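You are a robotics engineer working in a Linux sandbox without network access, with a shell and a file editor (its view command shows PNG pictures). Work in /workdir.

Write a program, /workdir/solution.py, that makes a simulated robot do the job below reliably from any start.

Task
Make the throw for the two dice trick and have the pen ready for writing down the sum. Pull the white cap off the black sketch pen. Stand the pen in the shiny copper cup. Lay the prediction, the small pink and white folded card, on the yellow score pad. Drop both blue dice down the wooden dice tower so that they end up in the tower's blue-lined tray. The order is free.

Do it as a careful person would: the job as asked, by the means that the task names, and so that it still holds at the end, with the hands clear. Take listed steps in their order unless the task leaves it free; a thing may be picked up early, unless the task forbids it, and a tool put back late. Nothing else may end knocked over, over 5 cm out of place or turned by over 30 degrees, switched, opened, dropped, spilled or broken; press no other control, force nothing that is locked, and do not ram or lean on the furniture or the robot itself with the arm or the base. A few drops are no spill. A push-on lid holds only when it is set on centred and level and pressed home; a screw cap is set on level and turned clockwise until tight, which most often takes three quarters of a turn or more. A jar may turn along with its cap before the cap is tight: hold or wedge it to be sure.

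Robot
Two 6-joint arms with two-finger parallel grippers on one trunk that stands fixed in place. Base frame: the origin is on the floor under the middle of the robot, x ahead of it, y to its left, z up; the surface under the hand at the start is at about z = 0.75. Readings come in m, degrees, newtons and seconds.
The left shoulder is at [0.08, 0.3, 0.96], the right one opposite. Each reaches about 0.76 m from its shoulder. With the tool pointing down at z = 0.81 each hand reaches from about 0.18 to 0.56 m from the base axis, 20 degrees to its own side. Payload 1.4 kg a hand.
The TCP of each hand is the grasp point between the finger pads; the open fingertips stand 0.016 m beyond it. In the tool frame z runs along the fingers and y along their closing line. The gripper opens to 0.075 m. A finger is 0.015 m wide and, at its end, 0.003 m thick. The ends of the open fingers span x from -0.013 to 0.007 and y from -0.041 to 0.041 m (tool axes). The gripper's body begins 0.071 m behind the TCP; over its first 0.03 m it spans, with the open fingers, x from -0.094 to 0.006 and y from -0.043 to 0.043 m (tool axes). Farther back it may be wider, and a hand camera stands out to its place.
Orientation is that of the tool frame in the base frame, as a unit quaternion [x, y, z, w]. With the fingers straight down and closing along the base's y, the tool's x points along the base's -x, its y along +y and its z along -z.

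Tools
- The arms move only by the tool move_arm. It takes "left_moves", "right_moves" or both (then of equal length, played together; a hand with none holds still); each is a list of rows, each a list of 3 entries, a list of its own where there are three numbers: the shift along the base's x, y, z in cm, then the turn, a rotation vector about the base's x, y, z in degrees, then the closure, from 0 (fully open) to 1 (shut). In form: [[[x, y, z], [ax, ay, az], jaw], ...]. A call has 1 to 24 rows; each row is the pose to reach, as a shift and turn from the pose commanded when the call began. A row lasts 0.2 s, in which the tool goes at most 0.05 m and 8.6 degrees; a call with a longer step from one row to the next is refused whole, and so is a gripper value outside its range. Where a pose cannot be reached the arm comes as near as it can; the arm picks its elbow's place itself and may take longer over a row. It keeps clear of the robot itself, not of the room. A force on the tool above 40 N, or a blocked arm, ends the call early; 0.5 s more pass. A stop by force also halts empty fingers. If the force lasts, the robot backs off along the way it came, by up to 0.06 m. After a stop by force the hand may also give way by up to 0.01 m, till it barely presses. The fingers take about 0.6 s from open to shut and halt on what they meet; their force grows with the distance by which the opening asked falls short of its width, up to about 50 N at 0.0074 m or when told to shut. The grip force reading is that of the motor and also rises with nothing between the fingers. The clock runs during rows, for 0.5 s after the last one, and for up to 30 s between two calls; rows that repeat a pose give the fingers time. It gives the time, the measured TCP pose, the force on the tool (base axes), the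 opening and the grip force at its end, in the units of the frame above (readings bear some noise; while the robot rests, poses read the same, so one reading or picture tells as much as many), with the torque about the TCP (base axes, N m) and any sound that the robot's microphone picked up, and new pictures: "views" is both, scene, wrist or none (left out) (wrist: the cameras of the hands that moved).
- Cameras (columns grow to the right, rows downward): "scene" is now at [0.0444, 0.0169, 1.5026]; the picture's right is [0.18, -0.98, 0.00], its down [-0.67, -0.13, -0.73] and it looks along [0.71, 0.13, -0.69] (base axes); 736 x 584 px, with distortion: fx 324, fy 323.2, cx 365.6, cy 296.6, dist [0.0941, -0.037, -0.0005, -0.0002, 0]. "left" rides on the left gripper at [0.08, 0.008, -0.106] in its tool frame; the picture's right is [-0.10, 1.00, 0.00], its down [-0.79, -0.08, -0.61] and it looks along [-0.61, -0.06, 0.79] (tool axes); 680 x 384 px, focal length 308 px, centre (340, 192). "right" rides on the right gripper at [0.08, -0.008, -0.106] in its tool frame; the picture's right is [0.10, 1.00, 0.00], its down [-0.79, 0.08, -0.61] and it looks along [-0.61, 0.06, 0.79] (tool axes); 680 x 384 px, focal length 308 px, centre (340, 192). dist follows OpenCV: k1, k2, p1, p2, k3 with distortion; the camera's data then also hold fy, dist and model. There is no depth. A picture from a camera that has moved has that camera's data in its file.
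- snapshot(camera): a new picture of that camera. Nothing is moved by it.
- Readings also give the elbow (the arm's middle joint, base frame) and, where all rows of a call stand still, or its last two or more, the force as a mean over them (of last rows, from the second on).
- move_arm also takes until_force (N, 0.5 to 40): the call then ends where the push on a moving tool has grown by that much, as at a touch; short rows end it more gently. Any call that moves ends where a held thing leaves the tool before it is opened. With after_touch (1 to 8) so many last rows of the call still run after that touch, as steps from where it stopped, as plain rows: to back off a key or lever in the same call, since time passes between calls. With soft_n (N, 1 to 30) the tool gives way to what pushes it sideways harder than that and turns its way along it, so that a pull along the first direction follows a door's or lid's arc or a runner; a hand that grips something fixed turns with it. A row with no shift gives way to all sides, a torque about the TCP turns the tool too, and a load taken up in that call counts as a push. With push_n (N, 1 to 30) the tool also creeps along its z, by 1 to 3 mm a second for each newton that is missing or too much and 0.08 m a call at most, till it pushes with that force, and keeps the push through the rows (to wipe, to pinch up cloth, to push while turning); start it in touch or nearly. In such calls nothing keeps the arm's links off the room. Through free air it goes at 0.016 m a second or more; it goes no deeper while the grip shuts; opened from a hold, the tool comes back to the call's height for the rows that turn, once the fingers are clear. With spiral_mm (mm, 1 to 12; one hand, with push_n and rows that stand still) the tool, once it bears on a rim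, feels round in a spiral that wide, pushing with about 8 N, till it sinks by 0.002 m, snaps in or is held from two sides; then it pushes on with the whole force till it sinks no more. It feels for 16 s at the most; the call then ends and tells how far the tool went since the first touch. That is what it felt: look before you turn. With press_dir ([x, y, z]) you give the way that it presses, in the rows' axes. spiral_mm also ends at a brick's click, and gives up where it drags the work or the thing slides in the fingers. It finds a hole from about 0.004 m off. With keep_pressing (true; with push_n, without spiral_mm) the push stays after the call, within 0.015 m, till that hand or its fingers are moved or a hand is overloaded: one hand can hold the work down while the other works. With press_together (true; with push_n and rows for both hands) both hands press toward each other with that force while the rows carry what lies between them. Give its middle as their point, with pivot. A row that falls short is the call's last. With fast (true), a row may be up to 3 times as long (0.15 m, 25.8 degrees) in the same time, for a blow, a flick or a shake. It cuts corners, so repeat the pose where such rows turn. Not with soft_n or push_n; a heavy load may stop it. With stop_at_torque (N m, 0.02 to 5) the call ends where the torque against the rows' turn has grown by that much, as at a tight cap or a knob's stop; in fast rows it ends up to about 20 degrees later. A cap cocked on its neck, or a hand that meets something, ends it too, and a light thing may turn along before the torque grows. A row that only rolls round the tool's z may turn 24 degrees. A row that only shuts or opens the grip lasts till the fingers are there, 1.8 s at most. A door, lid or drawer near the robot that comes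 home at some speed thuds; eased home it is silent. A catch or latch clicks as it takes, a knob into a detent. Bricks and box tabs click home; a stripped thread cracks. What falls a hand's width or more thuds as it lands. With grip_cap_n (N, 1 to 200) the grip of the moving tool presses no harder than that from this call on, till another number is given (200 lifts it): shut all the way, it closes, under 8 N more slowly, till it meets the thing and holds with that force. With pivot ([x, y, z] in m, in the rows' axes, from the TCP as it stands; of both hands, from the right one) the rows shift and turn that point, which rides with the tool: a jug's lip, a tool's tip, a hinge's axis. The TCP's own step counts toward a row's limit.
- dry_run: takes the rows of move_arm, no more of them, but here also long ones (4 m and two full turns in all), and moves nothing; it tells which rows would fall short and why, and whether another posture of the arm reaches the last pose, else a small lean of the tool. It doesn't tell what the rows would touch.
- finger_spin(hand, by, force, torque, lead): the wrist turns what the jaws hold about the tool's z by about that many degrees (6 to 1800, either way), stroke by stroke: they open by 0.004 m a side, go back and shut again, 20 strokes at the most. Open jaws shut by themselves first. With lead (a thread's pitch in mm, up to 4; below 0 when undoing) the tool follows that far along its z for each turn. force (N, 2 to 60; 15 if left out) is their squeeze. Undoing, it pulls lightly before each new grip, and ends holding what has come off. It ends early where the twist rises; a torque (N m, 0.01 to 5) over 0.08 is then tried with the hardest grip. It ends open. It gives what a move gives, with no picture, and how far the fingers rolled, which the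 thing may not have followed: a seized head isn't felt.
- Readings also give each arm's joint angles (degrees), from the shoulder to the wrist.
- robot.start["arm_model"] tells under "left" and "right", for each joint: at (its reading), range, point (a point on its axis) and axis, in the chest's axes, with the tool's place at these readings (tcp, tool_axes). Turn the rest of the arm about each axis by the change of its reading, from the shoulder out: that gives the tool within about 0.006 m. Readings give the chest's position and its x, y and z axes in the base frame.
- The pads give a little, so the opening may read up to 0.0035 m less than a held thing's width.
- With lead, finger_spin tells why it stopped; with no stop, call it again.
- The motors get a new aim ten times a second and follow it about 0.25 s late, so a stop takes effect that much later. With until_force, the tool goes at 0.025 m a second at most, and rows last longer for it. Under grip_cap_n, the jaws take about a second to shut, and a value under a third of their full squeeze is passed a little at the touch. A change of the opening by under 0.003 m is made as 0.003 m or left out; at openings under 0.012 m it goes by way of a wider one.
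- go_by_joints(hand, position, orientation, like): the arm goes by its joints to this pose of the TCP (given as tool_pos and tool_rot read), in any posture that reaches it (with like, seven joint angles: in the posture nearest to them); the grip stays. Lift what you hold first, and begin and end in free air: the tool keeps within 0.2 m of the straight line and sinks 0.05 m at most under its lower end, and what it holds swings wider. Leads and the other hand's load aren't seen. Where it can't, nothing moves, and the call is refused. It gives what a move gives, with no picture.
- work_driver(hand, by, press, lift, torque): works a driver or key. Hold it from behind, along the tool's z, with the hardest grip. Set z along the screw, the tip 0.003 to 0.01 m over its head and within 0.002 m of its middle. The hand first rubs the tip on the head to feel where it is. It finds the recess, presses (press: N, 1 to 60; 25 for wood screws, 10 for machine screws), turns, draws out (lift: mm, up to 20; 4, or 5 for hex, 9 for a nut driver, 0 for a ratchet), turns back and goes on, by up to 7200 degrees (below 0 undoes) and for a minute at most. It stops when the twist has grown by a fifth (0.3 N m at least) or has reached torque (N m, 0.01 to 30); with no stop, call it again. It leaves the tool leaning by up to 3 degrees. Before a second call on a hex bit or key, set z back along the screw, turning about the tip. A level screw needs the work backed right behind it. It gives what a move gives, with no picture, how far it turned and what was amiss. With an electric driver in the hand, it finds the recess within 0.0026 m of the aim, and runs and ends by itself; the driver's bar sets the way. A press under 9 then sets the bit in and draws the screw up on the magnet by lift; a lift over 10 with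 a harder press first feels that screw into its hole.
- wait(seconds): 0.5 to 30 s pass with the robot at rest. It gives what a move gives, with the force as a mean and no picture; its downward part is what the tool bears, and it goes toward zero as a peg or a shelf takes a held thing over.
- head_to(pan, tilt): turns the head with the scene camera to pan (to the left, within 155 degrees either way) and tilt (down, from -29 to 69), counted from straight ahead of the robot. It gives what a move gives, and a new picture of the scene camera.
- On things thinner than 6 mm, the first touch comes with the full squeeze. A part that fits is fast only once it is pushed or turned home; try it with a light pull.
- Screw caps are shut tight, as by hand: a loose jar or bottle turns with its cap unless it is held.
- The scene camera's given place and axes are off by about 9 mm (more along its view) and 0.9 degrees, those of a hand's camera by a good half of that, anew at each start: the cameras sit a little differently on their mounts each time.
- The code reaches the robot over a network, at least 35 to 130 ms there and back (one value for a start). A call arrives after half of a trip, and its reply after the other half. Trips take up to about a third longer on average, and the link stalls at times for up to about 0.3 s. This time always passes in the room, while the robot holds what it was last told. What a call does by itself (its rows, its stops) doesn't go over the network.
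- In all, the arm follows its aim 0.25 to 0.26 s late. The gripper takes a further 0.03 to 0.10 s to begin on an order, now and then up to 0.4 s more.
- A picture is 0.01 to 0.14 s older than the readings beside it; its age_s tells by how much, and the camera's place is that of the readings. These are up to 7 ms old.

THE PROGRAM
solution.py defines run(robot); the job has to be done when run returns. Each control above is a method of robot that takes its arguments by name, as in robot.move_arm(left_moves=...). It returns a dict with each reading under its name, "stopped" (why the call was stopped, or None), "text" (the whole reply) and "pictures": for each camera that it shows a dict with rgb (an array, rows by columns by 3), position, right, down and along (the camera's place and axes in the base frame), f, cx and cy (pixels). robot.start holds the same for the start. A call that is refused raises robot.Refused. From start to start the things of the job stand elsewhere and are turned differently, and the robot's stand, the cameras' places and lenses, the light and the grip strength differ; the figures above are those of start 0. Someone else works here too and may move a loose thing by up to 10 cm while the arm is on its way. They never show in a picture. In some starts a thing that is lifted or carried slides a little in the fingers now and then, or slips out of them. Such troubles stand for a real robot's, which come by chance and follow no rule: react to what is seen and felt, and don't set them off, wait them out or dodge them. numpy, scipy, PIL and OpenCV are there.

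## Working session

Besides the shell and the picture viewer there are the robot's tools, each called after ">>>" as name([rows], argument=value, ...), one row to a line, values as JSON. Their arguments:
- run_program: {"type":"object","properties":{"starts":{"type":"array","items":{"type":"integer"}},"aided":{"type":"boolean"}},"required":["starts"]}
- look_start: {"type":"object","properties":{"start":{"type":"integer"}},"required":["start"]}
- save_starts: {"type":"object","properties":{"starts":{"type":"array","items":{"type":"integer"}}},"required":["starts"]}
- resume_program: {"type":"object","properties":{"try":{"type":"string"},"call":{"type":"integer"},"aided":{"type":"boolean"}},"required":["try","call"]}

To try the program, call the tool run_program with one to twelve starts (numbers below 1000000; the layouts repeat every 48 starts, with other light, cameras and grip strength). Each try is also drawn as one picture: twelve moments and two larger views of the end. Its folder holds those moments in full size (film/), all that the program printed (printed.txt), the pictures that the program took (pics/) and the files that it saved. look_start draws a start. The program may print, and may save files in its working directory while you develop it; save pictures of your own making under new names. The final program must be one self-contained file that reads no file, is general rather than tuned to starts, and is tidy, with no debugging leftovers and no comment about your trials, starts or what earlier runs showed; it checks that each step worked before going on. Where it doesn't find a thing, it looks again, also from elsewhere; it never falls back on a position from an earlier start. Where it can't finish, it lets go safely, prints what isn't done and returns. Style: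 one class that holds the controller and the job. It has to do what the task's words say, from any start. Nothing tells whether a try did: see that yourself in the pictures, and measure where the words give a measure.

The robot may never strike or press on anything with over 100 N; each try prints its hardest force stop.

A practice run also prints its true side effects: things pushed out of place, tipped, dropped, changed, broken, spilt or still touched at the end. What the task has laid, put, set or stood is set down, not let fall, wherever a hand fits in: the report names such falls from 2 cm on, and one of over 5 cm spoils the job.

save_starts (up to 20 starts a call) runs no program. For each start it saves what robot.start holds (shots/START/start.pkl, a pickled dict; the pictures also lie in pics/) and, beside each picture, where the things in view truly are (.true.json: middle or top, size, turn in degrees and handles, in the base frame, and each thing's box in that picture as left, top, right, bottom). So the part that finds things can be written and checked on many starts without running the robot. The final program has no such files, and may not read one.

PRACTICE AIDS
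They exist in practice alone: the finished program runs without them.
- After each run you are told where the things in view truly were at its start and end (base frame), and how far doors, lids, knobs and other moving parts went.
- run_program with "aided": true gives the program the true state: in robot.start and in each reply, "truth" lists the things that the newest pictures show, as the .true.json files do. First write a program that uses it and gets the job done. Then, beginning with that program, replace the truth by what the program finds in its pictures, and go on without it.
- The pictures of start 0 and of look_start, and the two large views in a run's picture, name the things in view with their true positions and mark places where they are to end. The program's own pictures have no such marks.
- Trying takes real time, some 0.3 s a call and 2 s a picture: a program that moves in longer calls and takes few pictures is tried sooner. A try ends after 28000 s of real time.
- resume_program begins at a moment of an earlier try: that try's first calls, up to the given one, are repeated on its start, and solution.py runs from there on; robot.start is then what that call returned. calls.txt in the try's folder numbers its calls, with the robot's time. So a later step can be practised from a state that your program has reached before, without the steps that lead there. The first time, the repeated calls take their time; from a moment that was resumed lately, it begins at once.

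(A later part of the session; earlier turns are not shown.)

```bash
cd /workdir; sed -n 941,1400p solution.py
```

```text
                    views[hand].append(self.look(hand))
            self.calibrate_mount(hand, views[hand])
        self.backdrop.update(self.camera("scene"))
        self.table = table_points(self.backdrop)

    # ------------------------------------------------------------------------ seeing

    def mask_robot(self, view, own=None):
        """Leaves only that part of a view valid which shows the table, or things in front of it."""
        view["valid"] = paint(np.zeros_like(view["valid"]), view, [self.table], 1)
        for hand in HANDS:
            fingers = [placed(self.pose(hand), solid) for solid in finger_solids(self.opening(hand))]
            paint(view["valid"], view, fingers + ([] if hand == own else arm_solids(hand, self.joints(hand))), 0, 5)
        return view

    def hand_view(self, hand, calibrate=True):
        """The latest picture of a hand's camera, with its true pose."""
        view = self.mask_robot({**make_view(self.reading["pictures"][hand]), **self.camera(hand)}, hand)
        if calibrate:
            self.register(hand, view)
        return self.mask_robot(view, hand)

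    def look(self, hand, calibrate=True):
        self.send(hand, [self.aim[hand]] * 2, views="wrist")
        return self.hand_view(hand, calibrate)

    def look_ahead(self):
        """The head's view, cut down to the rows round the table to save memory and time."""
        picture = self.robot.snapshot(camera="scene")["pictures"]["scene"]
        on_table = project(self.backdrop, self.table)[:, 1].astype(int) // 8 * 8
        rows = range(max(on_table.min() - 40, 0), min(on_table.max() + 48, len(self.backdrop["valid"])))
        return self.mask_robot({**head_view(picture, rows), **self.camera("scene")})

    def in_hand(self, hand):
        return chain(self.pose(hand), undo(self.held[hand][1]))

    def without_others(self, name, views):
        """The views with every other known thing blanked out; the pad only where it could be mistaken for this one."""
        things = {**self.places, **{held[0]: self.in_hand(hand) for hand, held in self.held.items()}}
        spared = (name, "pad") if kind_of(name).shade in ("blue", "pale", "copper", "wood") else (name,)
        solids = [solid for other, place in things.items() if other not in spared for solid in body_of(other, place)]
        views = [{**view, "valid": paint(view["valid"].copy(), view, solids, 0, 5)} for view in views]
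        return [without_paper(things["pad"], view) for view in views] if name == "card" and "pad" in things else views

    def note(self, name, place):
        """Keeps a thing's place; what the head saw there is no unknown clutter."""
        self.places[name] = place
        self.backdrop.update(self.camera("scene"))
        shadow = paint(np.zeros_like(self.backdrop["valid"]), self.backdrop, body_of(name, place), 1, 16)
        self.clutter &= to_map(self.backdrop, shadow) == 0

    def locate(self, name, views, turns=(0,)):
        """Finds a thing in views, near its last place and `turns` from it if it has one; tells whether it did."""
        views, last = self.without_others(name, views), self.places.get(name)
        region = self.table_top if name in DICE else self.work_area if name in TARGETS else self.within_reach
        if last is None:
            fits = find(name, views, region, 4)
        else:
            middle = middle_of(name, last)
            nearby = find(name, views, region & (map_range(middle) < 0.15), 2)
            fits = [(quality - 0.1, place) for quality, place in nearby]
            fits.append(fit_place(name, views, middle, heading_of(last[1][:, 0]) + np.array(turns)))
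        fits = [(quality - 0.08 * sum(kind is kind_of(name) and length(point - middle_of(name, place)) < 0.03
                                      for kind, point in self.doubts), place) for quality, place in fits]
        quality, place = max(fits, key=first, default=(0, None))
        if quality <= kind_of(name).least:
            return False
        if self.is_on_pad(name, place):
            place = fit_place(name, views, middle_of(name, place), [heading_of(place[1][:, 0])], TABLE + PAD_HEIGHT)[1]
        if last is not None and len(turns) == 1 and kind_of(name).shade == "thin":
            place = without_slide(name, place, last)
        self.note(name, place)
        return True

    def is_on_pad(self, name, place):
        if name in ("tower", "pad") or "pad" not in self.places:
            return False
        return bool((np.abs(placed(undo(self.places["pad"]), middle_of(name, place))[:2]) < PAD.max(axis=0)[:2]).all())

    def touching(self, name, place):
        """What the hand may come close to when it takes a thing."""
        return [name, "pad"] if self.is_on_pad(name, place) else [name]

    def survey(self):
        """Finds all things afresh with the arms out of the way; what the head can't see keeps its place."""
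        for hand in HANDS:
            self.park(hand)
        view, known, self.places = self.look_ahead(), self.places, {}
        bare, seen = to_map(view, bare_table(view)) > 0.5, to_map(view, view["valid"]) > 0.5
        taken = cv2.morphologyEx(np.uint8(seen & ~bare), cv2.MORPH_OPEN, np.ones((3, 3))) > 0
        self.room = map_distance(taken | ~seen)
        self.table_top = map_distance(~seen) > 0.012
        self.work_area = (map_distance(~seen) > 0.02) & (map_range(np.array([0.35, 0.0])) < 0.57)
        self.within_reach = self.work_area & (np.minimum(*(map_range(arm_base(hand)) for hand in HANDS)) < 0.72)
        self.clutter = cv2.morphologyEx(cv2.morphologyEx(np.uint8(taken), cv2.MORPH_CLOSE, np.ones((9, 9))),
                                        cv2.MORPH_OPEN, np.ones((7, 7))) > 0
        for name in (*TARGETS, *DICE, *(["pen"] if self.capped else ["cap", "barrel"]), "card"):
            if not self.locate(name, [view]) and name in known:
                is_double = name in DICE and any(length(known[name][0] - at) < 0.03 for at, _ in self.places.values())
                if not is_double and share_seen(name, known[name], self.without_others(name, [view])) < 0.6:
                    self.note(name, known[name])
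        return view

    def go_to_see(self, hand, *points):
        """Brings a hand's camera to where it has the clearest sight of some points, if there is such a place."""
        middle, options = np.mean(points, axis=0), []
        solids = [solid for solid in self.obstacles() if solid_distance(solid, middle[None])[0] > 0]
        for swing, tilt, roll, distance in product(range(-75, 76, 25), (-15, 0, 15, 30, 42), range(-90, 91, 45),
                                                   (0.26, 0.32, 0.4, 0.5)):
            heading = bearing_from(hand, middle) + swing
            axes = tool_axes(heading, tilt, roll)
            camera = middle - distance * axes @ SIGHT
            position = camera - axes @ self.mount(hand)[0]
            is_high = position[2] > TABLE + CUP_HEIGHT + 0.03 and camera[2] - middle[2] > 0.45 * distance
            if is_high and solve(hand, position, axes) is not None:
                glare = max(np.sin(np.radians(heading)), 0) * (tilt + 25) / 30
                cost = 8 * distance + abs(tilt) / 30 + abs(swing) / 90 + glare + 2 * (roll != 0)
                options.append((cost + 10 * share_hidden(points, camera, solids), (position, axes)))
        pose = self.easiest(hand, options, self.clearance_test(hand, spare=0.02), 0.0)[1]
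        if pose is not None:
            self.travel(hand, pose)
        return pose is not None

    def is_faint(self, name, views, sharpness, least):
        """Tells whether a thing's place is well in sight and yet doesn't look like it."""
        place, views = self.places[name], self.without_others(name, views)
        return share_seen(name, place, views) > 0.5 and likeness(name, place, views, sharpness) < least

    def glance(self, hand, name, calibrate=True):
        """Looks at a thing with a hand and the head, and renews the place of any other that has been moved."""
        views = [self.look(hand, calibrate), self.look_ahead()]
        for other in list(self.places):
            if other != name and self.is_faint(other, views, sharpness=2, least=0.3):
                self.locate(other, views)
        return views

    def watch(self, hand, name, calibrate=True):
        """Renews the place of a thing that a hand is going for; raises where it is plainly gone."""
        views = self.glance(hand, name, calibrate)
        if not self.locate(name, views) and self.is_faint(name, views, sharpness=0, least=0.18):
            self.doubt(name)

    def doubt(self, name):
        self.doubts.append((kind_of(name), middle_of(name, self.places.pop(name))))
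        raise RuntimeError(f"the {name} is not where it was seen")

    def has_stayed(self, hand, name):
        """A last look from close by: tells whether a thing is still where the hand is going for it."""
        before = self.places[name]
        self.watch(hand, name, calibrate=False)
        after = self.places[name]
        shift = length(middle_of(name, after) - middle_of(name, before))
        turn = abs(wrap(heading_of(after[1][:, 0]) - heading_of(before[1][:, 0]), 180))
        if shift > (0.02 if name == "tower" else 0.015) or (turn > 25 and name in ("card", "pen", "barrel")):
            return False
        self.places[name] = before
        return True

    def search(self, *names):
        """Looks with the hands' cameras for things that the head doesn't find."""
        for spot in [point for _, point in self.doubts[-1:]] + SEARCH_SPOTS:
            missing, hand = [name for name in names if name not in self.places], hands_by_range(spot)[0]
            if missing and self.go_to_see(hand, spot):
                view = self.look(hand)
                for name in missing:
                    self.locate(name, [view])

    def need(self, *names):
        self.search(*names)
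        for name in names:
            if name not in self.places:
                self.setbacks += MOST_SETBACKS // 2
                raise RuntimeError(f"the {name} is nowhere to be seen")

    # ------------------------------------------------------------------------ motion

    def obstacles(self, without=()):
        solids = [solid for name, place in self.places.items() if name not in without for solid in bounds(name, place)]
        if "cup" in self.places and self.delivered["cup"] and "left" not in self.held:
            solids.append((placed(self.places["cup"], 0.1 * UP), np.eye(3), 0.02 * UP, 0.055))
        return solids

    def clearance_test(self, hand, opening=None, load=None, without=(), low=False, partner=False, spare=0.0):
        """A function of the joint angles that tells how far the arm and its load are from everything else.

        With `low` the fingertips and the load may touch the table; `spare` is taken off the distance. With `partner`
        the other arm counts too, and as nearer than it is where it comes close.
        """
        if load is None:
            load = load_spheres(*self.held[hand]) if hand in self.held else NO_LOAD
        on_hand = np.vstack([hand_spheres(self.opening(hand) if opening is None else opening, self.mount(hand)), load])
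        allowed = 0.03 * low * ((np.hypot(on_hand[:, 0], on_hand[:, 2]) < 0.016) | (on_hand[:, 3] < 0.0015))
        solids, clutter = self.obstacles(without) + TRUNK, map_distance(self.clutter)
        other = OTHER[hand]
        beside = arm_spheres(other, self.joints(other), hand_spheres(self.opening(other), self.mount(other)))

        def clearance(joints):
            spheres = arm_spheres(hand, joints, on_hand)
            centres, heights = spheres[:, :3], spheres[:, 2] - TABLE
            gaps = [solid_distance(solid, centres) - MARGIN for solid in solids]
            gaps.append(np.hypot(clutter[map_cells(centres)], np.maximum(heights - CLUTTER_HEIGHT, 0)))
            gaps.append(heights + np.pad(allowed, (0, len(spheres) - len(allowed))))
            apart = (cdist(centres, beside[:, :3]) - beside[:, 3] - spheres[:, 3:]).min() if partner else np.inf
            return min((np.min(gaps, axis=0) - spheres[:, 3]).min(), apart, 2 * apart - WIDE_BERTH) - spare

        return clearance

    def easiest(self, hand, options, clearance, rise=HOVER):
        """Of (cost, pose) options, the one that the hand takes most easily from above, with its cost."""
        best = np.inf, None
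        varied = [(cost + self.random.uniform(0, 0.4 * self.setbacks), pose) for cost, pose in options]
        for cost, pose in sorted(varied, key=first):
            if cost < best[0]:
                best = min(best, (cost + hardship(hand, pose, clearance, rise), pose), key=first)
        return best

    def route(self, hand, goal, growth):
        """Joint waypoints from here to a goal that keep clear of everything, or None.

        Near its ends the route may be as tight as they are; from there the gap has to widen at a rate of `growth`.
        """
        start, clearance = self.joints(hand), self.clearance_test(hand, partner=True)
        ends = [(forward(hand, joints), clearance(joints)) for joints in (start, goal)]

        def is_free(joints):
            position = forward(hand, joints)[0]
            need = min(gap - 0.003 + growth * length(position - pose[0]) for pose, gap in ends)
            return clearance(joints) > min(need, WIDE_BERTH)

        nodes = [start, goal]
        for ((position, axes), _), rise, back in product(ends, (0.005, 0.04, 0.1), (0.0, 0.05, 0.12, 0.2)):
            nodes.append(solve(hand, position + rise * UP - back * axes[:, 2], axes))
        for extra in (0, 40, 150):
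            for _ in range(extra):
                bearing, out, height, tilt, roll = self.random.uniform([-80, 0.2, 0.9, 0, -90],
                                                                       [50, 0.55, 1.15, 80, 90])
                bearing *= -SIDE[hand]
                position = np.r_[(arm_base(hand) + out * rot_z(bearing)[:, 0])[:2], height]
                nodes.append(solve(hand, position, tool_axes(bearing, tilt, roll * (1 - tilt / 90))))
            nodes = nodes[:2] + [joints for joints in nodes[2:] if joints is not None and is_free(joints)]
            costs, checked = cdist(nodes * JOINT_SWEEP, nodes * JOINT_SWEEP) + 0.02, set()
            while np.isfinite((search := dijkstra(costs, indices=1, return_predecessors=True))[0][0]):
                order = [0]
                while order[-1] != 1:
                    order.append(search[1][order[-1]])
                for i, j in zip(order, order[1:]):
                    if (i, j) not in checked:
                        steps = np.linspace(nodes[i], nodes[j], int(costs[i, j] / 0.012) + 2)[1:-1]
                        if not all(map(is_free, self.random.permutation(steps))):
                            costs[i, j] = costs[j, i] = 0
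                            break
                        checked.add((i, j))
                else:
                    return [nodes[i] for i in order[1:]]
        return None

    def send(self, hand, aims, **options):
        """One call of the robot, with a row for each set of joint aims; returns why it ended early, if it did."""
        position, axes = forward(hand, self.aim[hand])
        rows = [[(100 * (to - position)).tolist(), turn_between(axes, turned).tolist(), self.closure[hand]]
                for to, turned in (forward(hand, aim) for aim in aims)]
        self.reading = self.robot.move_arm(**{hand + "_moves": rows}, **options)
        stopped = self.reading["stopped"] or ("out of reach" if "out of reach" in self.reading["text"] else None)
        self.aim[hand] = self.read_joints(hand) if stopped else aims[-1]
        return stopped

    def anchor(self, hand):
        """Commands the pose that a hand is in: a call that ended early leaves the commanded pose in doubt."""
        joints, reading = self.read_joints(hand), self.reading
        with suppress(self.robot.Refused):
            self.reading = self.robot.go_by_joints(hand=hand, position=reading[hand + "_tool_pos"],
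                                                   orientation=reading[hand + "_tool_rot"],
                                                   like=reading[hand + "_joint angles"])
            self.aim[hand] = joints

    def drive(self, hand, waypoints, pace=1.0, **options):
        """Follows true joint waypoints, with a lead against friction; returns why it was stopped, if it was."""
        path, aims, way = [self.read_joints(hand)], [self.aim[hand]], np.zeros(6)
        for joints in waypoints:
            joints = joints - self.offsets(hand, joints)
            count = int(np.abs(joints - path[-1]).max() / 1.5) + 1
            moving = np.abs(joints - path[-1]) > 0.04
            way = np.where(moving, np.sign(joints - path[-1]), way)
            lead = np.where(moving, way * JOINT_FRICTION, aims[-1] - path[-1])
            path += list(np.linspace(path[-1], joints, count + 1)[1:])
            aims += [joints + lead for joints in path[-count:]]
        poses = [forward(hand, aim) for aim in aims]
        efforts = np.cumsum([0] + [max(length(b[0] - a[0]) / 0.04, length(turn_between(a[1], b[1])) / 7.5,
                                       np.abs(step).max() / 7.0, 1e-6) / pace
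                                   for a, b, step in zip(poses, poses[1:], np.diff(aims, axis=0))])
        left = np.r_[0, 0.02, 0.1, 0.35, np.arange(0.9, efforts[-1])]
        stations = efforts[-1] - left[left < efforts[-1]][::-1]
        rows = np.stack([np.interp(stations, efforts, column) for column in np.transpose(aims)], axis=1)
        for part in np.array_split(rows, (len(rows) + 23) // 24):
            if stopped := self.send(hand, part, **options):
                return stopped
        return None

    def follow(self, hand, waypoints, pace=1.0):
        if stopped := self.drive(hand, waypoints, pace):
            raise RuntimeError(f"the {hand} arm was stopped: {stopped}")

    def glide(self, hand, pose, pace=0.5, settle=False):
        """Moves the TCP straight to a pose; with `settle`, corrects what friction leaves of the way."""
        start = self.pose(hand)
        waypoints = [inverse(hand, *step) for step in between(start, pose, int(length(pose[0] - start[0]) / 0.015) + 1)]
        if any(joints is None for joints in waypoints):
            raise RuntimeError(f"the {hand} arm can't reach")
        self.follow(hand, waypoints, pace)
        for _ in range(2 * settle):
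            if length(self.pose(hand)[0] - pose[0]) > 0.0018:
                self.follow(hand, waypoints[-1:], pace)

    def cross(self, hand, goal):
        """Goes to joint angles by a free route."""
        waypoints = self.route(hand, goal, 0.25) or self.route(hand, goal, 0.05)
        if waypoints is None:
            raise RuntimeError(f"the {hand} arm finds no free way")
        self.play[hand] = np.zeros(6)
        self.follow(hand, waypoints)

    def park(self, hand):
        if np.abs(self.joints(hand) - PARKED).max() > 8:
            self.cross(hand, PARKED)

    def travel(self, hand, pose):
        """Goes to a pose of the TCP; the other arm makes room unless it holds something."""
        other = OTHER[hand]
        if other not in self.held:
            self.park(other)
        goal = solve(hand, *pose)
        if goal is None:
            raise RuntimeError(f"the {hand} arm can't reach")
        self.cross(hand, goal)

    def grip(self, hand, opening):
        """Opens or shuts the fingers and returns the opening that they reach."""
        self.closure[hand] = float(np.clip(1 - opening / FULL_OPENING, 0, 1))
        self.send(hand, [self.aim[hand]] * 2)
        return self.opening(hand)

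    # ------------------------------------------------------------------------ picking and placing

    def plan_pick(self, name, place, grasps, onward, hands=HANDS):
        """The hand and grasp that take a thing most easily and suit what follows, or None."""
        options, without, spare = [], self.touching(name, place), -min(0.002 * self.setbacks, MARGIN)
        for hand in hands:
            clearance = self.clearance_test(hand, opening_for(name), NO_LOAD, without, low=True, spare=spare)
            options += [(cost + self.random.uniform(0, 0.4 * self.setbacks) +
                         hardship(hand, chain(place, grasp), clearance, HOVER), hand, grasp) for cost, grasp in grasps]
        lowest, plan = np.inf, None
        for cost, hand, grasp in sorted(options, key=first):
            if cost < lowest and (total := cost + onward(hand, grasp)[0]) < lowest:
                lowest, plan = total, (hand, grasp)
        return plan

    def inspect(self, name):
        """Takes a close look at a thing and returns the views; the hand's alone decides where the two disagree."""
        point, turns = middle_of(name, self.places[name]), range(0, kind_of(name).period, 90)
        for hand in hands_by_range(point):
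            if self.go_to_see(hand, point):
                views = self.glance(hand, name)
                if not (self.locate(name, views, turns) or self.locate(name, views[:1], turns)):
                    self.doubt(name)
                return views
        return []

    def confirm(self, target, points, view, test):
        """Tells whether a test holds for the head's view or, failing that, for a close look at points of a target."""
        if target not in self.places:
            return False
        if test(view):
            return True
        points = placed(self.places[target], np.array(points))
        for hand in hands_by_range(points.mean(axis=0)):
            self.grip(hand, FULL_OPENING)
            if self.go_to_see(hand, *points):
                view = self.look(hand)
                self.locate(target, [view])
                if test(view):
                    return True
        return False

    def close_on(self, hand, name, pose):
        """Comes down the last bit onto a pose, shuts the fingers and checks what they hold."""
        self.glide(hand, pose, 0.25)
        least, most = HELD_WIDTHS[name.split()[-1]]
        if not least <= self.grip(hand, 0.0) <= most:
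            self.grip(hand, opening_for(name))
            self.glide(hand, raised(pose, HOVER))
            raise RuntimeError(f"the {hand} hand missed the {name}")

    def take(self, name, grasps, hand, grasp):
        """Grips a thing by a planned grasp, or by one close to it that suits what the hand sees; returns its pose."""
        planned = chain(self.places[name], grasp)
        self.grip(hand, opening_for(name))
        self.travel(hand, raised(planned, HOVER))
        self.watch(hand, name)
        place = self.places[name]
        poses = [(cost, chain(place, other)) for cost, other in grasps if abs(other[1][2, 2] - grasp[1][2, 2]) < 0.01]
        options = [(cost + turn / 15, pose) for cost, pose in poses
                   if (turn := length(turn_between(planned[1], pose[1]))) < 25 and length(pose[0] - planned[0]) < 0.025]
        clearance = self.clearance_test(hand, without=self.touching(name, place), low=True, spare=-MARGIN)
        pose = self.easiest(hand, options, clearance, 0.03)[1]
        if pose is None:
            raise RuntimeError(f"the {name} has been moved")
        self.glide(hand, raised(pose, 0.04))
        self.glide(hand, raised(pose, 0.015), settle=True)
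        if not self.has_stayed(hand, name):
            raise RuntimeError(f"the {name} has been moved")
        self.close_on(hand, name, pose)
        self.held[hand] = name, chain(undo(self.places.pop(name)), pose)
        return pose

    def pick_up(self, name, grasps, hand, grasp):
        self.glide(hand, raised(self.take(name, grasps, hand, grasp), HOVER))

    def check_hold(self, hand):
        """The name of what a hand holds; raises where it has slipped out."""
        if not self.holds(hand):
            raise RuntimeError(f"the {self.held[hand][0]} has slipped out of the {hand} hand")
        return self.held[hand][0]

    def plan_put(self, hand, name, grasp, places, without=()):
        """Of (cost, place) options for a held thing, the easiest: its cost and the pose of the TCP."""
        clearance = self.clearance_test(hand, opening_for(name), load_spheres(name, grasp), [name, *without], low=True,
                                        partner=OTHER[hand] in self.held)
        return self.easiest(hand, [(cost, chain(place, grasp)) for cost, place in places], clearance)

    def let_go(self, hand, pose, rise=HOVER, opening=None):
        """Lets go of the held thing and backs off upward from a pose."""
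        name = self.held[hand][0]
        self.places[name] = self.in_hand(hand)
        del self.held[hand]
        self.grip(hand, opening or opening_for(name))
        self.glide(hand, raised(pose, rise))

    def release(self, hand, pose, rise=HOVER, opening=None):
        """Lowers the held thing till the TCP has a pose and lets go of it there."""
        self.glide(hand, pose, 0.25)
        self.check_hold(hand)
        self.let_go(hand, pose, rise, opening)

    def free_places(self, name, near, headings):
        """Costs and places on the bare table for a thing, the nearer to a point the cheaper."""
        size = radius_of(name)
        spots = map_points(np.argwhere((self.room > size + 0.025)[::12, ::12]) * 12)
        spots = sorted(spots, key=lambda spot: length(spot[:2] - near[:2]))[:60]
        return [(12 * length(spot[:2] - near[:2]) + ramp(self.room[map_cells(spot)][0], size + 0.07, size),
                 lying(spot - rot_z(heading) @ kind_of(name).mark.mean(axis=0), heading))
                for spot in spots for heading in headings]

    def set_down(self, hand, places):
        """Sets the held thing down at the easiest of (cost, place) options, as low as the hand can get."""
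        name, grasp = self.held[hand]
        poses = (self.plan_put(hand, name, grasp, [(cost, raised(place, rise)) for cost, place in places])[1]
                 for rise in (0.001, 0.004, 0.01, 0.018))
        pose = next((pose for pose in poses if pose is not None), None)
        if pose is None:
            raise RuntimeError(f"the {hand} hand finds no room for the {name}")
```

```bash
cd /workdir; sed -n 1401,1660p solution.py
```

```text
        self.travel(hand, raised(pose, HOVER))
        self.look(hand)
        self.glide(hand, raised(pose, 0.015), settle=True)
        self.release(hand, pose)
        self.room = np.minimum(self.room, map_range(middle_of(name, self.places[name])) - radius_of(name))

    def shift(self, name, grasps, headings, is_handy):
        """Moves a thing to a free place from where the job can be done with it."""
        places = []
        for cost, place in sorted(self.free_places(name, np.array([0.4, 0.0]), headings), key=first)[:150]:
            if len(places) < 12 and is_handy(place):
                places.append((cost, place))
        plan = self.plan_pick(name, self.places[name], grasps,
                              lambda hand, grasp: self.plan_put(hand, name, grasp, places))
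        if plan is not None:
            self.pick_up(name, grasps, *plan)
            self.set_down(plan[0], places)
        return plan is not None

    def bring_to(self, hand, target, plan, rise=HOVER):
        """Carries the held thing over a target, which a look from there confirms; returns the pose to release it."""
        for _ in range(4):
            pose, before = plan()[1], middle_of(target, self.places[target])
            if pose is None:
                break
            self.travel(hand, raised(pose, rise))
            self.watch(hand, target)
            moved = middle_of(target, self.places[target]) - before
            if length(moved) < 0.015:
                pose = pose[0] + moved, pose[1]
                self.glide(hand, raised(pose, rise), settle=True)
                self.glide(hand, raised(pose, 0.012), settle=True)
                if self.has_stayed(hand, target):
                    return pose
                self.glide(hand, raised(pose, rise))
                raise RuntimeError(f"the {target} has moved")
        raise RuntimeError(f"the {hand} hand can't get to the {target}")

    # ------------------------------------------------------------------------ the tower

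    def plan_slide(self, place):
        def plan_arrival(hand, grasp):
            clearance = self.clearance_test(hand, opening_for("tower"), NO_LOAD, ["tower"])
            return self.easiest(hand, [(0.0, chain(place, grasp))], clearance)

        return self.plan_pick("tower", self.places["tower"], RIM_GRASPS, plan_arrival)

    def slide_tower(self, place, is_way_back=False):
        """Takes the tower by its rim and slides it to a place, with most of its weight off the table."""
        if (plan := self.plan_slide(place)) is None:
            raise RuntimeError("no hand can slide the tower")
        hand, grasp = plan
        start, goal = self.take("tower", RIM_GRASPS, hand, grasp), chain(place, grasp)
        if not is_way_back:
            self.tower_trail.append(self.in_hand(hand))
        try:
            for pose in (raised(start, SKIM), raised(goal, SKIM), goal):
                self.glide(hand, pose, 0.25)
        finally:
            self.let_go(hand, self.pose(hand))
        self.watch(hand, "tower")
        shift, turn = chain(undo(place), self.places["tower"])
        if length(shift[:2]) > 0.025 or abs(heading_of(turn[:, 0])) > 15:
            raise RuntimeError("the tower hasn't come along")

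    def risk_of_loss(self, tower):
        """Grows with the share of stray dice that no hand could fetch, and as the guarding hand has to stretch."""
        posts, strays = placed(tower, np.array([BAFFLE_END, OVER_TRAY])), placed(tower, STRAYS)
        shaft = posts[0], np.eye(3), SHAFT_HEIGHT * UP, 1.5 * SHAFT_HALF
        fetched = [any(range_from(hand, stray) < 0.72 and not share_hidden([stray], arm_base(hand), [shaft])
                       for hand in HANDS) for stray in strays[self.table_top[map_cells(strays)]]]
        stretch = min(max(range_from(hand, post) for hand in HANDS) for post in posts)
        return (1.1 - sum(fetched) / len(strays)) * (1 + 1.5 * ramp(stretch, 0.72, 0.79))

    def can_fetch(self, name):
        return (self.plan_pick(name, self.places[name], DIE_GRASPS, lambda *_: (0.0, None)) is not None or
                any(self.plan_rake(hand, name, STROKES[0])[1] is not None for hand in HANDS))

    def suits_tower(self, place):
        """Tells whether the tower can be slid to a place, and the dice can still be fetched with it there."""
        now = self.places["tower"]
        way = np.vstack([placed(step, FOOTPRINT) for step in between(now, place, 3)])
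        gaps = [solid_distance(solid, way) for solid in self.obstacles(["tower"])]
        gaps.append(map_distance(self.clutter | ~self.table_top)[map_cells(way)])
        if np.min(gaps) < 0.025 or self.plan_slide(place) is None:
            return False
        self.places["tower"] = place
        suits = all(self.can_fetch(name) for name in DICE if name in self.places)
        self.places["tower"] = now
        return suits

    def place_for_tower(self, limit, least_way=0.0, farthest=np.inf):
        """The place for the tower with the least risk and effort, if that is under a limit; else None."""
        now, options = self.places["tower"], []
        for x, y, turn in product(np.linspace(-0.21, 0.06, 10), np.linspace(-0.15, 0.15, 11), range(-45, 46, 15)):
            place, effort = (now[0] + [x, y, 0], rot_z(turn) @ now[1]), 0.6 * np.hypot(x, y) + abs(turn) / 800
            if effort < limit and np.hypot(x, y) >= least_way and place[0][0] < farthest:
                options.append((effort + self.risk_of_loss(place), place))
        return next((place for cost, place in sorted(options, key=first)[:150]
                     if cost < limit and self.suits_tower(place)), None)

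    def better_place(self, name):
        """Where to slide the tower if it may hide or bar a die, or to make the throw much safer; else None."""
        now = self.places["tower"]
        if self.setbacks >= MOST_SETBACKS // 2 or len(self.tower_trail) >= MOST_SLIDES:
            return None
        if name not in self.places:
            return self.place_for_tower(np.inf, farthest=now[0][0] - 0.07)
        if not self.can_fetch(name):
            return self.place_for_tower(np.inf, least_way=0.07)
        return self.place_for_tower(self.risk_of_loss(now) - 0.4)

    def put_tower_back(self):
        """Takes back the tower's last slide."""
        self.need("tower")
        self.slide_tower(self.tower_trail[-1], is_way_back=True)
        self.tower_trail.pop()

    def tower_is_home(self, _):
        return not self.tower_trail

    # ------------------------------------------------------------------------ the dice

    def plan_drop(self, hand):
        """The die is let go close over the top baffle's end or, at the limit of reach, a little nearer the arm."""
        tower, options = self.places["tower"], []
        middle = placed(tower, np.array([0.0, SHAFT_MIDDLE, BAFFLE_END[2]]))
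        bearing = bearing_from(hand, middle)
        spots = ((0, placed(tower, BAFFLE_END)), (4, middle - 0.015 * rot_z(bearing)[:, 0]))
        for (cost, spot), fall, swing, tilt in product(spots, FALLS, range(-40, 41, 10), range(20, 91, 5)):
            axes = tool_axes(bearing + swing, tilt)
            cost += 250 * (fall - FALLS[0]) + abs(swing) / 40 + abs(tilt - 40) / 40
            options.append((cost, (spot + fall * UP - axes @ PINCH, axes)))
        return self.easiest(hand, options, self.clearance_test(hand, DROP_OPENING, NO_LOAD, spare=0.003))

    def plan_guard(self, hand, partner=False):
        """Where a hand, on its side, best covers the tray's far end, so that a lively die doesn't jump out."""
        if self.setbacks >= MOST_SETBACKS // 2:
            return np.inf, None
        options = []
        for shift in product(np.linspace(-0.045, 0.045, 7), np.linspace(-0.075, 0.03, 8), (-0.009, 0.0, 0.005)):
            point = placed(self.places["tower"], OVER_TRAY + shift)
            for swing, roll in product(range(-45, 46, 15), (90, -90)):
                axes = tool_axes(bearing_from(hand, point) + swing, 75, roll)
                cost = 100 * np.hypot(1.5 * shift[0], shift[1]) + 150 * shift[2] + abs(swing) / 60
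                options.append((cost, (point - axes @ PALM, axes)))
        clearance = self.clearance_test(hand, DROP_OPENING, NO_LOAD, partner=partner, spare=-0.001)
        return self.easiest(hand, options, clearance, 0.04)

    def plan_rake(self, hand, name, stroke):
        top = placed(self.places[name], DIE * UP)
        clearance = self.clearance_test(hand, 0.0, without=[name], low=True)
        options = []
        for swing, tilt, roll in product(range(-50, 51, 10), range(47, 75, 3), (90, -90)):
            heading = bearing_from(hand, top) + swing
            axes = tool_axes(heading, tilt, roll)
            pose = top + rot_z(heading) @ RAKE_TIP - axes @ FINGERTIP.mean(axis=0), axes
            cost = tilt / 30 + abs(swing) / 20 + hardship(hand, drawn_back(pose, stroke), clearance, 0.04)
            options.append((cost, pose))
        return self.easiest(hand, options, clearance, 0.03)

    def rake(self, name):
        """Draws a die that is out of reach nearer, with the shut fingers on its top."""
        top = placed(self.places[name], DIE * UP)
        plans = [(cost - 50 * stroke, pose, hand, stroke) for hand, stroke in product(HANDS, STROKES)
                 for cost, pose in [self.plan_rake(hand, name, stroke)]]
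        _, pose, hand, stroke = min(plans, key=first)
        if pose is None:
            raise RuntimeError(f"no hand reaches the {name}")
        self.grip(hand, 0.0)
        self.travel(hand, raised(pose, 0.03))
        self.watch(hand, name)
        moved = placed(self.places[name], DIE * UP) - top
        if length(moved) > 0.015:
            raise RuntimeError(f"the {name} has been moved")
        start = pose[0] + moved, pose[1]
        end = drawn_back(start, stroke)
        self.glide(hand, raised(start, 0.018), settle=True)
        for station in (start, end, raised(end, 0.04)):
            self.glide(hand, station, 0.25)

    def drop_die(self, hand):
        """Lets the held die fall down the tower, while the other hand guards the tray if it reaches there."""
        pose, other = self.bring_to(hand, "tower", lambda: self.plan_drop(hand)), OTHER[hand]
        self.glide(hand, pose, 0.25)
        name = self.check_hold(hand)
        self.delivered["tower"] += 1
        guard = self.plan_guard(other, partner=True)[1]
        if guard is not None:
            self.grip(other, DROP_OPENING)
            self.travel(other, raised(guard, 0.03))
            self.glide(other, guard, settle=True)
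        self.release(hand, pose, opening=DROP_OPENING)
        del self.places[name]
        if guard is not None:
            self.glide(other, raised(guard, 0.04))

    def throw_die(self):
        self.need("tower")
        name = min(DICE, key=lambda name: self.places[name][0][0] if name in self.places else np.inf)
        self.search(name)
        if place := self.better_place(name):
            return self.slide_tower(place)
        self.need(name)
        self.inspect(name)
        costs = {hand: self.plan_drop(hand)[0] + 2 * min(self.plan_guard(OTHER[hand])[0], UNGUARDED) for hand in HANDS}
        for hands in ([hand for hand in HANDS if costs[hand] < min(costs.values()) + 6], HANDS):

            def plan(place):
                return self.plan_pick(name, place, DIE_GRASPS, lambda hand, _: (costs[hand], None), hands)

            if (found := plan(self.places[name])) is not None:
                self.pick_up(name, DIE_GRASPS, *found)
                return self.drop_die(found[0])
            if self.shift(name, DIE_GRASPS, range(0, 360, 30), plan):
                return
        self.rake(name)

    def dice_in_tray(self, view):
        """The middles of the patches of pips that a view shows in the tray, and their area in faces of a die."""
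        up_to_ramp = np.vstack([LINING, LINING + [0.0, 0.02, 0.0]])
        tray = paint(np.zeros_like(view["valid"]), view, [placed(self.places["tower"], up_to_ramp)], 1, 6)
        spotted = colour(view, "spotted") * (colour(view, "blue") > 0.5) * view["valid"] * tray
        patches = np.uint8(to_map(view, spotted, TABLE + TRAY_FLOOR + DIE / 2) > 0.5)
        _, _, stats, cells = cv2.connectedComponentsWithStats(patches)
        middles = map_points(cells[1:, ::-1])
        steepness = (view["at"][2] - TABLE) / np.linalg.norm(view["at"] - middles, axis=1)
        areas = stats[1:, cv2.CC_STAT_AREA] * (MAP_CELL / DIE) ** 2 * steepness
        return middles[areas > 0.2], areas.sum()

    def dice_are_thrown(self, view):
        """Pips prove two dice where they cover more than one could, or lie well apart, in one view or in several."""
        seen = []

        def shows_both(view):
            points, area = self.dice_in_tray(view)
            seen.extend(points)
            return area > 2.35 or any(length(one - other) > 2 * DIE for one in points for other in seen)

        if self.delivered["tower"] < len(DICE) or any(name in self.places for name in DICE):
            return False
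        return self.done.get(self.part) or self.confirm("tower", TRAY_SPOTS, view, shows_both)

    # ------------------------------------------------------------------------ the card

    def plan_laying(self, hand, grasp):
        pad = self.places["pad"][0]
        inward = rot_z(bearing_from(hand, pad))[:, 0]
        level = TABLE + PAD_HEIGHT + 0.002
        places = [(80 * short, lying(pad - short * inward, heading, level))
                  for short in (0.0, 0.01, 0.02) for heading in range(0, 360, 15)]
        return self.plan_put(hand, "card", grasp, places, ["pad"])

    def lay_card(self):
        self.need("pad", "card")
        self.inspect("card")

        def plan(place):
            return self.plan_pick("card", place, CARD_GRASPS, self.plan_laying)
```

```bash
cd /workdir; sed -n 1661,1900p solution.py
```

```text
        if (found := plan(self.places["card"])) is None:
            if not self.shift("card", CARD_GRASPS, range(0, 360, 45), plan):
                raise RuntimeError("no hand can take the card")
            return
        hand = found[0]
        self.pick_up("card", CARD_GRASPS, *found)
        self.release(hand, self.bring_to(hand, "pad", lambda: self.plan_laying(hand, self.held[hand][1])))
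        self.delivered["pad"] += 1

    def share_covered(self, view):
        """The share of the pad's middle that doesn't have the yellow of its paper."""
        middle, paper = paper_of(self.places["pad"], view)
        return (middle & ~paper).sum() / max(middle.sum(), 1)

    def card_is_laid(self, view):
        return (self.delivered["pad"] > 0 and
                self.confirm("pad", [PAD_HEIGHT * UP], view, lambda view: self.share_covered(view) > 0.08))

    # ------------------------------------------------------------------------ the pen

    def plan_meeting(self, name, grasp):
        """Where the right hand best holds the pen out to the left one: the cost and the pose of its TCP."""
        clearance = self.clearance_test("left", opening_for(name), NO_LOAD, [name])
        pulled = CAP_GRASP[0] + [PULLS[0], 0, 0], CAP_GRASP[1]
        options = []
        for x, y, height, heading in product((0.33, 0.37, 0.41), (-0.08, -0.03), (0.05, 0.085, 0.12), (90, 70, 110)):
            place = lying((x, y), heading, TABLE + height)
            cost = 20 * height + abs(heading - 90) / 40 + 10 * abs(x - 0.37)
            cost += ramp(self.room[map_cells(place[0])][0], 0.08, 0)
            cost += sum(hardship("left", chain(place, other), clearance, 0.04) for other in (pulled, TIP_GRASP))
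            options.append((cost, chain(place, grasp)))
        clearance = self.clearance_test("right", 0.01, load_spheres(name, grasp), [name])
        return self.easiest("right", options, clearance, 0.04)

    def come_over(self, name, grasp):
        """Brings the left hand over a part of the pen that the right one holds out; returns its view from there."""
        self.grip("left", opening_for(name))
        self.travel("left", raised(chain(self.in_hand("right"), grasp), 0.04))
        view = self.look("left")
        self.check_hold("right")
        return view

    def refit_held(self, view):
        """Renews, by its cap in a view, how the pen lies in the right hand; returns by how much it has tipped."""
        place = self.in_hand("right")

        def varied(tip, aside):
            return chain(place, (BUTT - rot_y(tip) @ BUTT + [0, aside, 0], rot_y(tip)))

        def fit(values):
            return likeness("cap", chain(varied(*values), CAP_SEAT), [view])

        rough = max(product(range(-15, 31, 3), np.linspace(-0.012, 0.012, 9)), key=fit)
        quality, values = climb(fit, rough, (1.5, 0.0015), 3)
        if quality < KINDS["cap"].least:
            return 0.0
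        self.held["right"] = "pen", chain(undo(varied(*values)), self.pose("right"))
        return abs(values[0])

    def hold_out(self):
        """The right hand holds the pen out level; while it wears its cap, the left one comes over that and checks."""
        for _ in range(4):
            pose = self.plan_meeting(*self.held["right"])[1]
            if pose is None:
                break
            self.travel("right", pose)
            self.look("right")
            if not self.capped or self.refit_held(self.come_over("cap", CAP_GRASP)) < 4:
                return
        raise RuntimeError("the right hand can't hold the pen out")

    def take_from_right(self, name, grasp):
        """The left hand grips the part of the pen that it has come over."""
        pose = chain(self.in_hand("right"), grasp)
        self.glide("left", raised(pose, 0.015), settle=True)
        self.close_on("left", name, pose)
        return pose

    def pull_cap(self, home):
        """The left hand pulls the cap off the pen in the right one and sets it down near a point."""
        position, axes = self.take_from_right("cap", CAP_GRASP)
        along = self.in_hand("right")[1][:, 0]

        def are_apart():
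            return (self.pose("left")[0] - chain(self.in_hand("right"), CAP_GRASP)[0]) @ along > CAP_LENGTH + 0.01

        self.capped = False
        self.held = {"left": ("cap", chain(undo(CAP_SEAT), CAP_GRASP)), "right": ("barrel", self.held["right"][1])}
        for pull in PULLS:
            if all(map(self.holds, HANDS)) and not are_apart():
                with suppress(RuntimeError):
                    self.glide("left", (position + pull * along, axes), 0.2)
        if not self.holds("right"):
            self.held["left"] = "pen", CAP_GRASP
        elif not are_apart():
            del self.held["left"]
        if not (all(map(self.holds, HANDS)) and are_apart()):
            raise RuntimeError("the cap hasn't come off in the hand")
        self.set_down("left", self.free_places("cap", home, range(0, 360, 20)))

    def find_pen(self):
        """Takes a close look at the pen, sees whether it wears its cap and returns its name."""
        name = "pen" if self.capped else "barrel"
        self.need("cup", name)
        views = self.inspect(name)
        if views and not self.capped:
            place = self.places[name]
            place = fit_place("pen", views, middle_of(name, place), heading_of(place[1][:, 0]) + np.array([0, 180]))[1]
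            if likeness("cap", chain(place, CAP_SEAT), views) > 0.4:
                self.capped, name = True, "pen"
                self.places = {other: self.places[other] for other in self.places if other not in ("barrel", "cap")}
                self.note(name, place)
        return name

    def plan_standing(self, grasp):
        floor = placed(self.places["cup"], (CUP_FLOOR + 0.008) * UP)
        options = [(abs(lean) / 10, chain((floor - CAP_RADIUS * axes[:, 2], axes), grasp))
                   for heading, lean in product(range(0, 360, 20), (0, 8, -8))
                   for axes in [rot_z(heading) @ rot_y(lean - 90)]]
        return self.easiest("left", options, self.clearance_test("left", 0.02, NO_LOAD), CUP_HEIGHT + 0.015)

    def stand_pen(self):
        name = self.find_pen()
        home = placed(self.places[name], CAP_ON.mean(axis=0))

        def plan(place):
            return self.plan_pick(name, place, BUTT_GRASPS, lambda *_: (0.0, None), ["right"])

        if (found := plan(self.places[name])) is None:
            if not self.shift(name, PEN_GRASPS, (90, 60), plan):
                raise RuntimeError("no hand can take the pen")
            return
        self.pick_up(name, BUTT_GRASPS, *found)
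        self.hold_out()
        if self.capped:
            self.pull_cap(home)
        self.come_over("barrel", TIP_GRASP)
        self.take_from_right("barrel", TIP_GRASP)
        self.held = {"left": ("barrel", TIP_GRASP)}
        self.grip("right", opening_for("barrel"))
        position, axes = self.pose("right")
        self.glide("right", (position - 0.07 * self.in_hand("left")[1][:, 0] + 0.04 * UP, axes))
        rise = CUP_HEIGHT + 0.015
        self.release("left", self.bring_to("left", "cup", lambda: self.plan_standing(TIP_GRASP), rise), rise)
        del self.places["barrel"]
        self.delivered["cup"] += 1

    def standing_likeness(self, view):
        """How well a line, greyer than the copper or darker than the table, fits a pen that stands in the cup."""
        cup = self.places["cup"]
        rim = project(view, placed(cup, ring(CUP_RIM, CUP_HEIGHT))).astype(np.int32)
        valid = cv2.polylines(view["valid"].copy(), [rim], True, 0, 8)
        weights = np.dstack([valid, paint(0.5 * valid, view, body_of("cup", cup), 0, 3)])
        image = np.dstack([view["red"], np.log(view["light"])])

        def fit(heading, out, lean):
            along = (rot_z(heading) @ rot_y(lean))[:, 2]
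            at_rim = placed(cup, CUP_HEIGHT * UP) + out * rot_z(heading)[:, 0]
            across = np.cross(along, at_rim - view["at"]) / length(at_rim - view["at"])
            if length(across) < 0.4:
                return 0.0
            line = at_rim + np.outer(np.linspace(-0.05, 0.035, 24), along)
            aside = 2.2 * PEN_RADIUS * across / length(across)
            middle, *sides = (sample(image, project(view, points)) for points in (line, line + aside, line - aside))
            depth = (np.minimum(*sides) - middle) * sample(weights, project(view, line))
            return float(ramp(depth.max(axis=1), 0.1, 0.25).mean())

        stances = [(0.002, 0), (0.006, 0), (0.012, 0)] + [(CUP_RIM - PEN_RADIUS, lean) for lean in (14, 24, 34)]
        rough = sorted(product(range(0, 360, 6), stances), key=lambda option: -fit(option[0], *option[1]))
        return max(climb(lambda stance: fit(*stance), (heading, *stance), (3, 0.002, 3), 2)[0]
                   for heading, stance in rough[:3])

    def pen_is_stood(self, view):
        return (self.delivered["cup"] > 0 and
                self.confirm("cup", [CUP_HEIGHT * UP], view, lambda view: self.standing_likeness(view) > 0.5))

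    # ------------------------------------------------------------------------ the job

    def clear_up(self):
        """Frees the hands from wherever a step was broken off, and sets down what they hold."""
        self.reading = self.robot.wait(seconds=1.0)
        self.held = {hand: held for hand, held in self.held.items() if self.holds(hand)}
        for hand in HANDS:
            if hand not in self.held and self.closure[hand] > 0.9:
                self.grip(hand, 0.04)
            pose = self.pose(hand)
            if pose[0][2] < TABLE + HOVER + 0.02 and solve(hand, *raised(pose, 0.04)) is not None:
                self.glide(hand, raised(pose, 0.04))
            self.anchor(hand)
        for hand, (name, _) in list(self.held.items()):
            self.set_down(hand, self.free_places(name, np.array([0.42, 0.05 * SIDE[hand]]), range(0, 360, 30)))

    def attempt(self, action):
        """Tells whether an action ran to its end; where it didn't, says why."""
        try:
            action()
        except Exception as trouble:
            print("Setback:", trouble)
            self.setbacks += 1
            return False
        return True

    def recover(self):
        if not any(self.attempt(self.clear_up) for _ in range(3)):
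            for hand in list(self.held):
                del self.held[hand]
                self.grip(hand, FULL_OPENING)

    def advance(self):
        """Checks in turn the parts of the job that aren't given up, and works on the first open one."""
        view = self.survey()
        for part, (is_done, step) in self.parts.items():
            self.part, self.setbacks = part, self.past_setbacks[part]
            if self.setbacks < MOST_SETBACKS:
                self.done[part] = is_done(view)
                if not self.done[part]:
                    del view
                    return step()
        self.part = None

    def run(self):
        if not self.attempt(self.prepare):
            self.recover()
        for _ in range(MOST_STEPS):
            if not self.attempt(self.advance):
                self.recover()
            elif self.part is None:
                break
            self.past_setbacks[self.part] = self.setbacks
        for hand in HANDS:
            self.attempt(lambda: self.park(hand))
        for part in self.parts:
            print("Done:" if self.done.get(part) else "NOT done:", part)


def run(robot):
    DiceTrick(robot).run()
```

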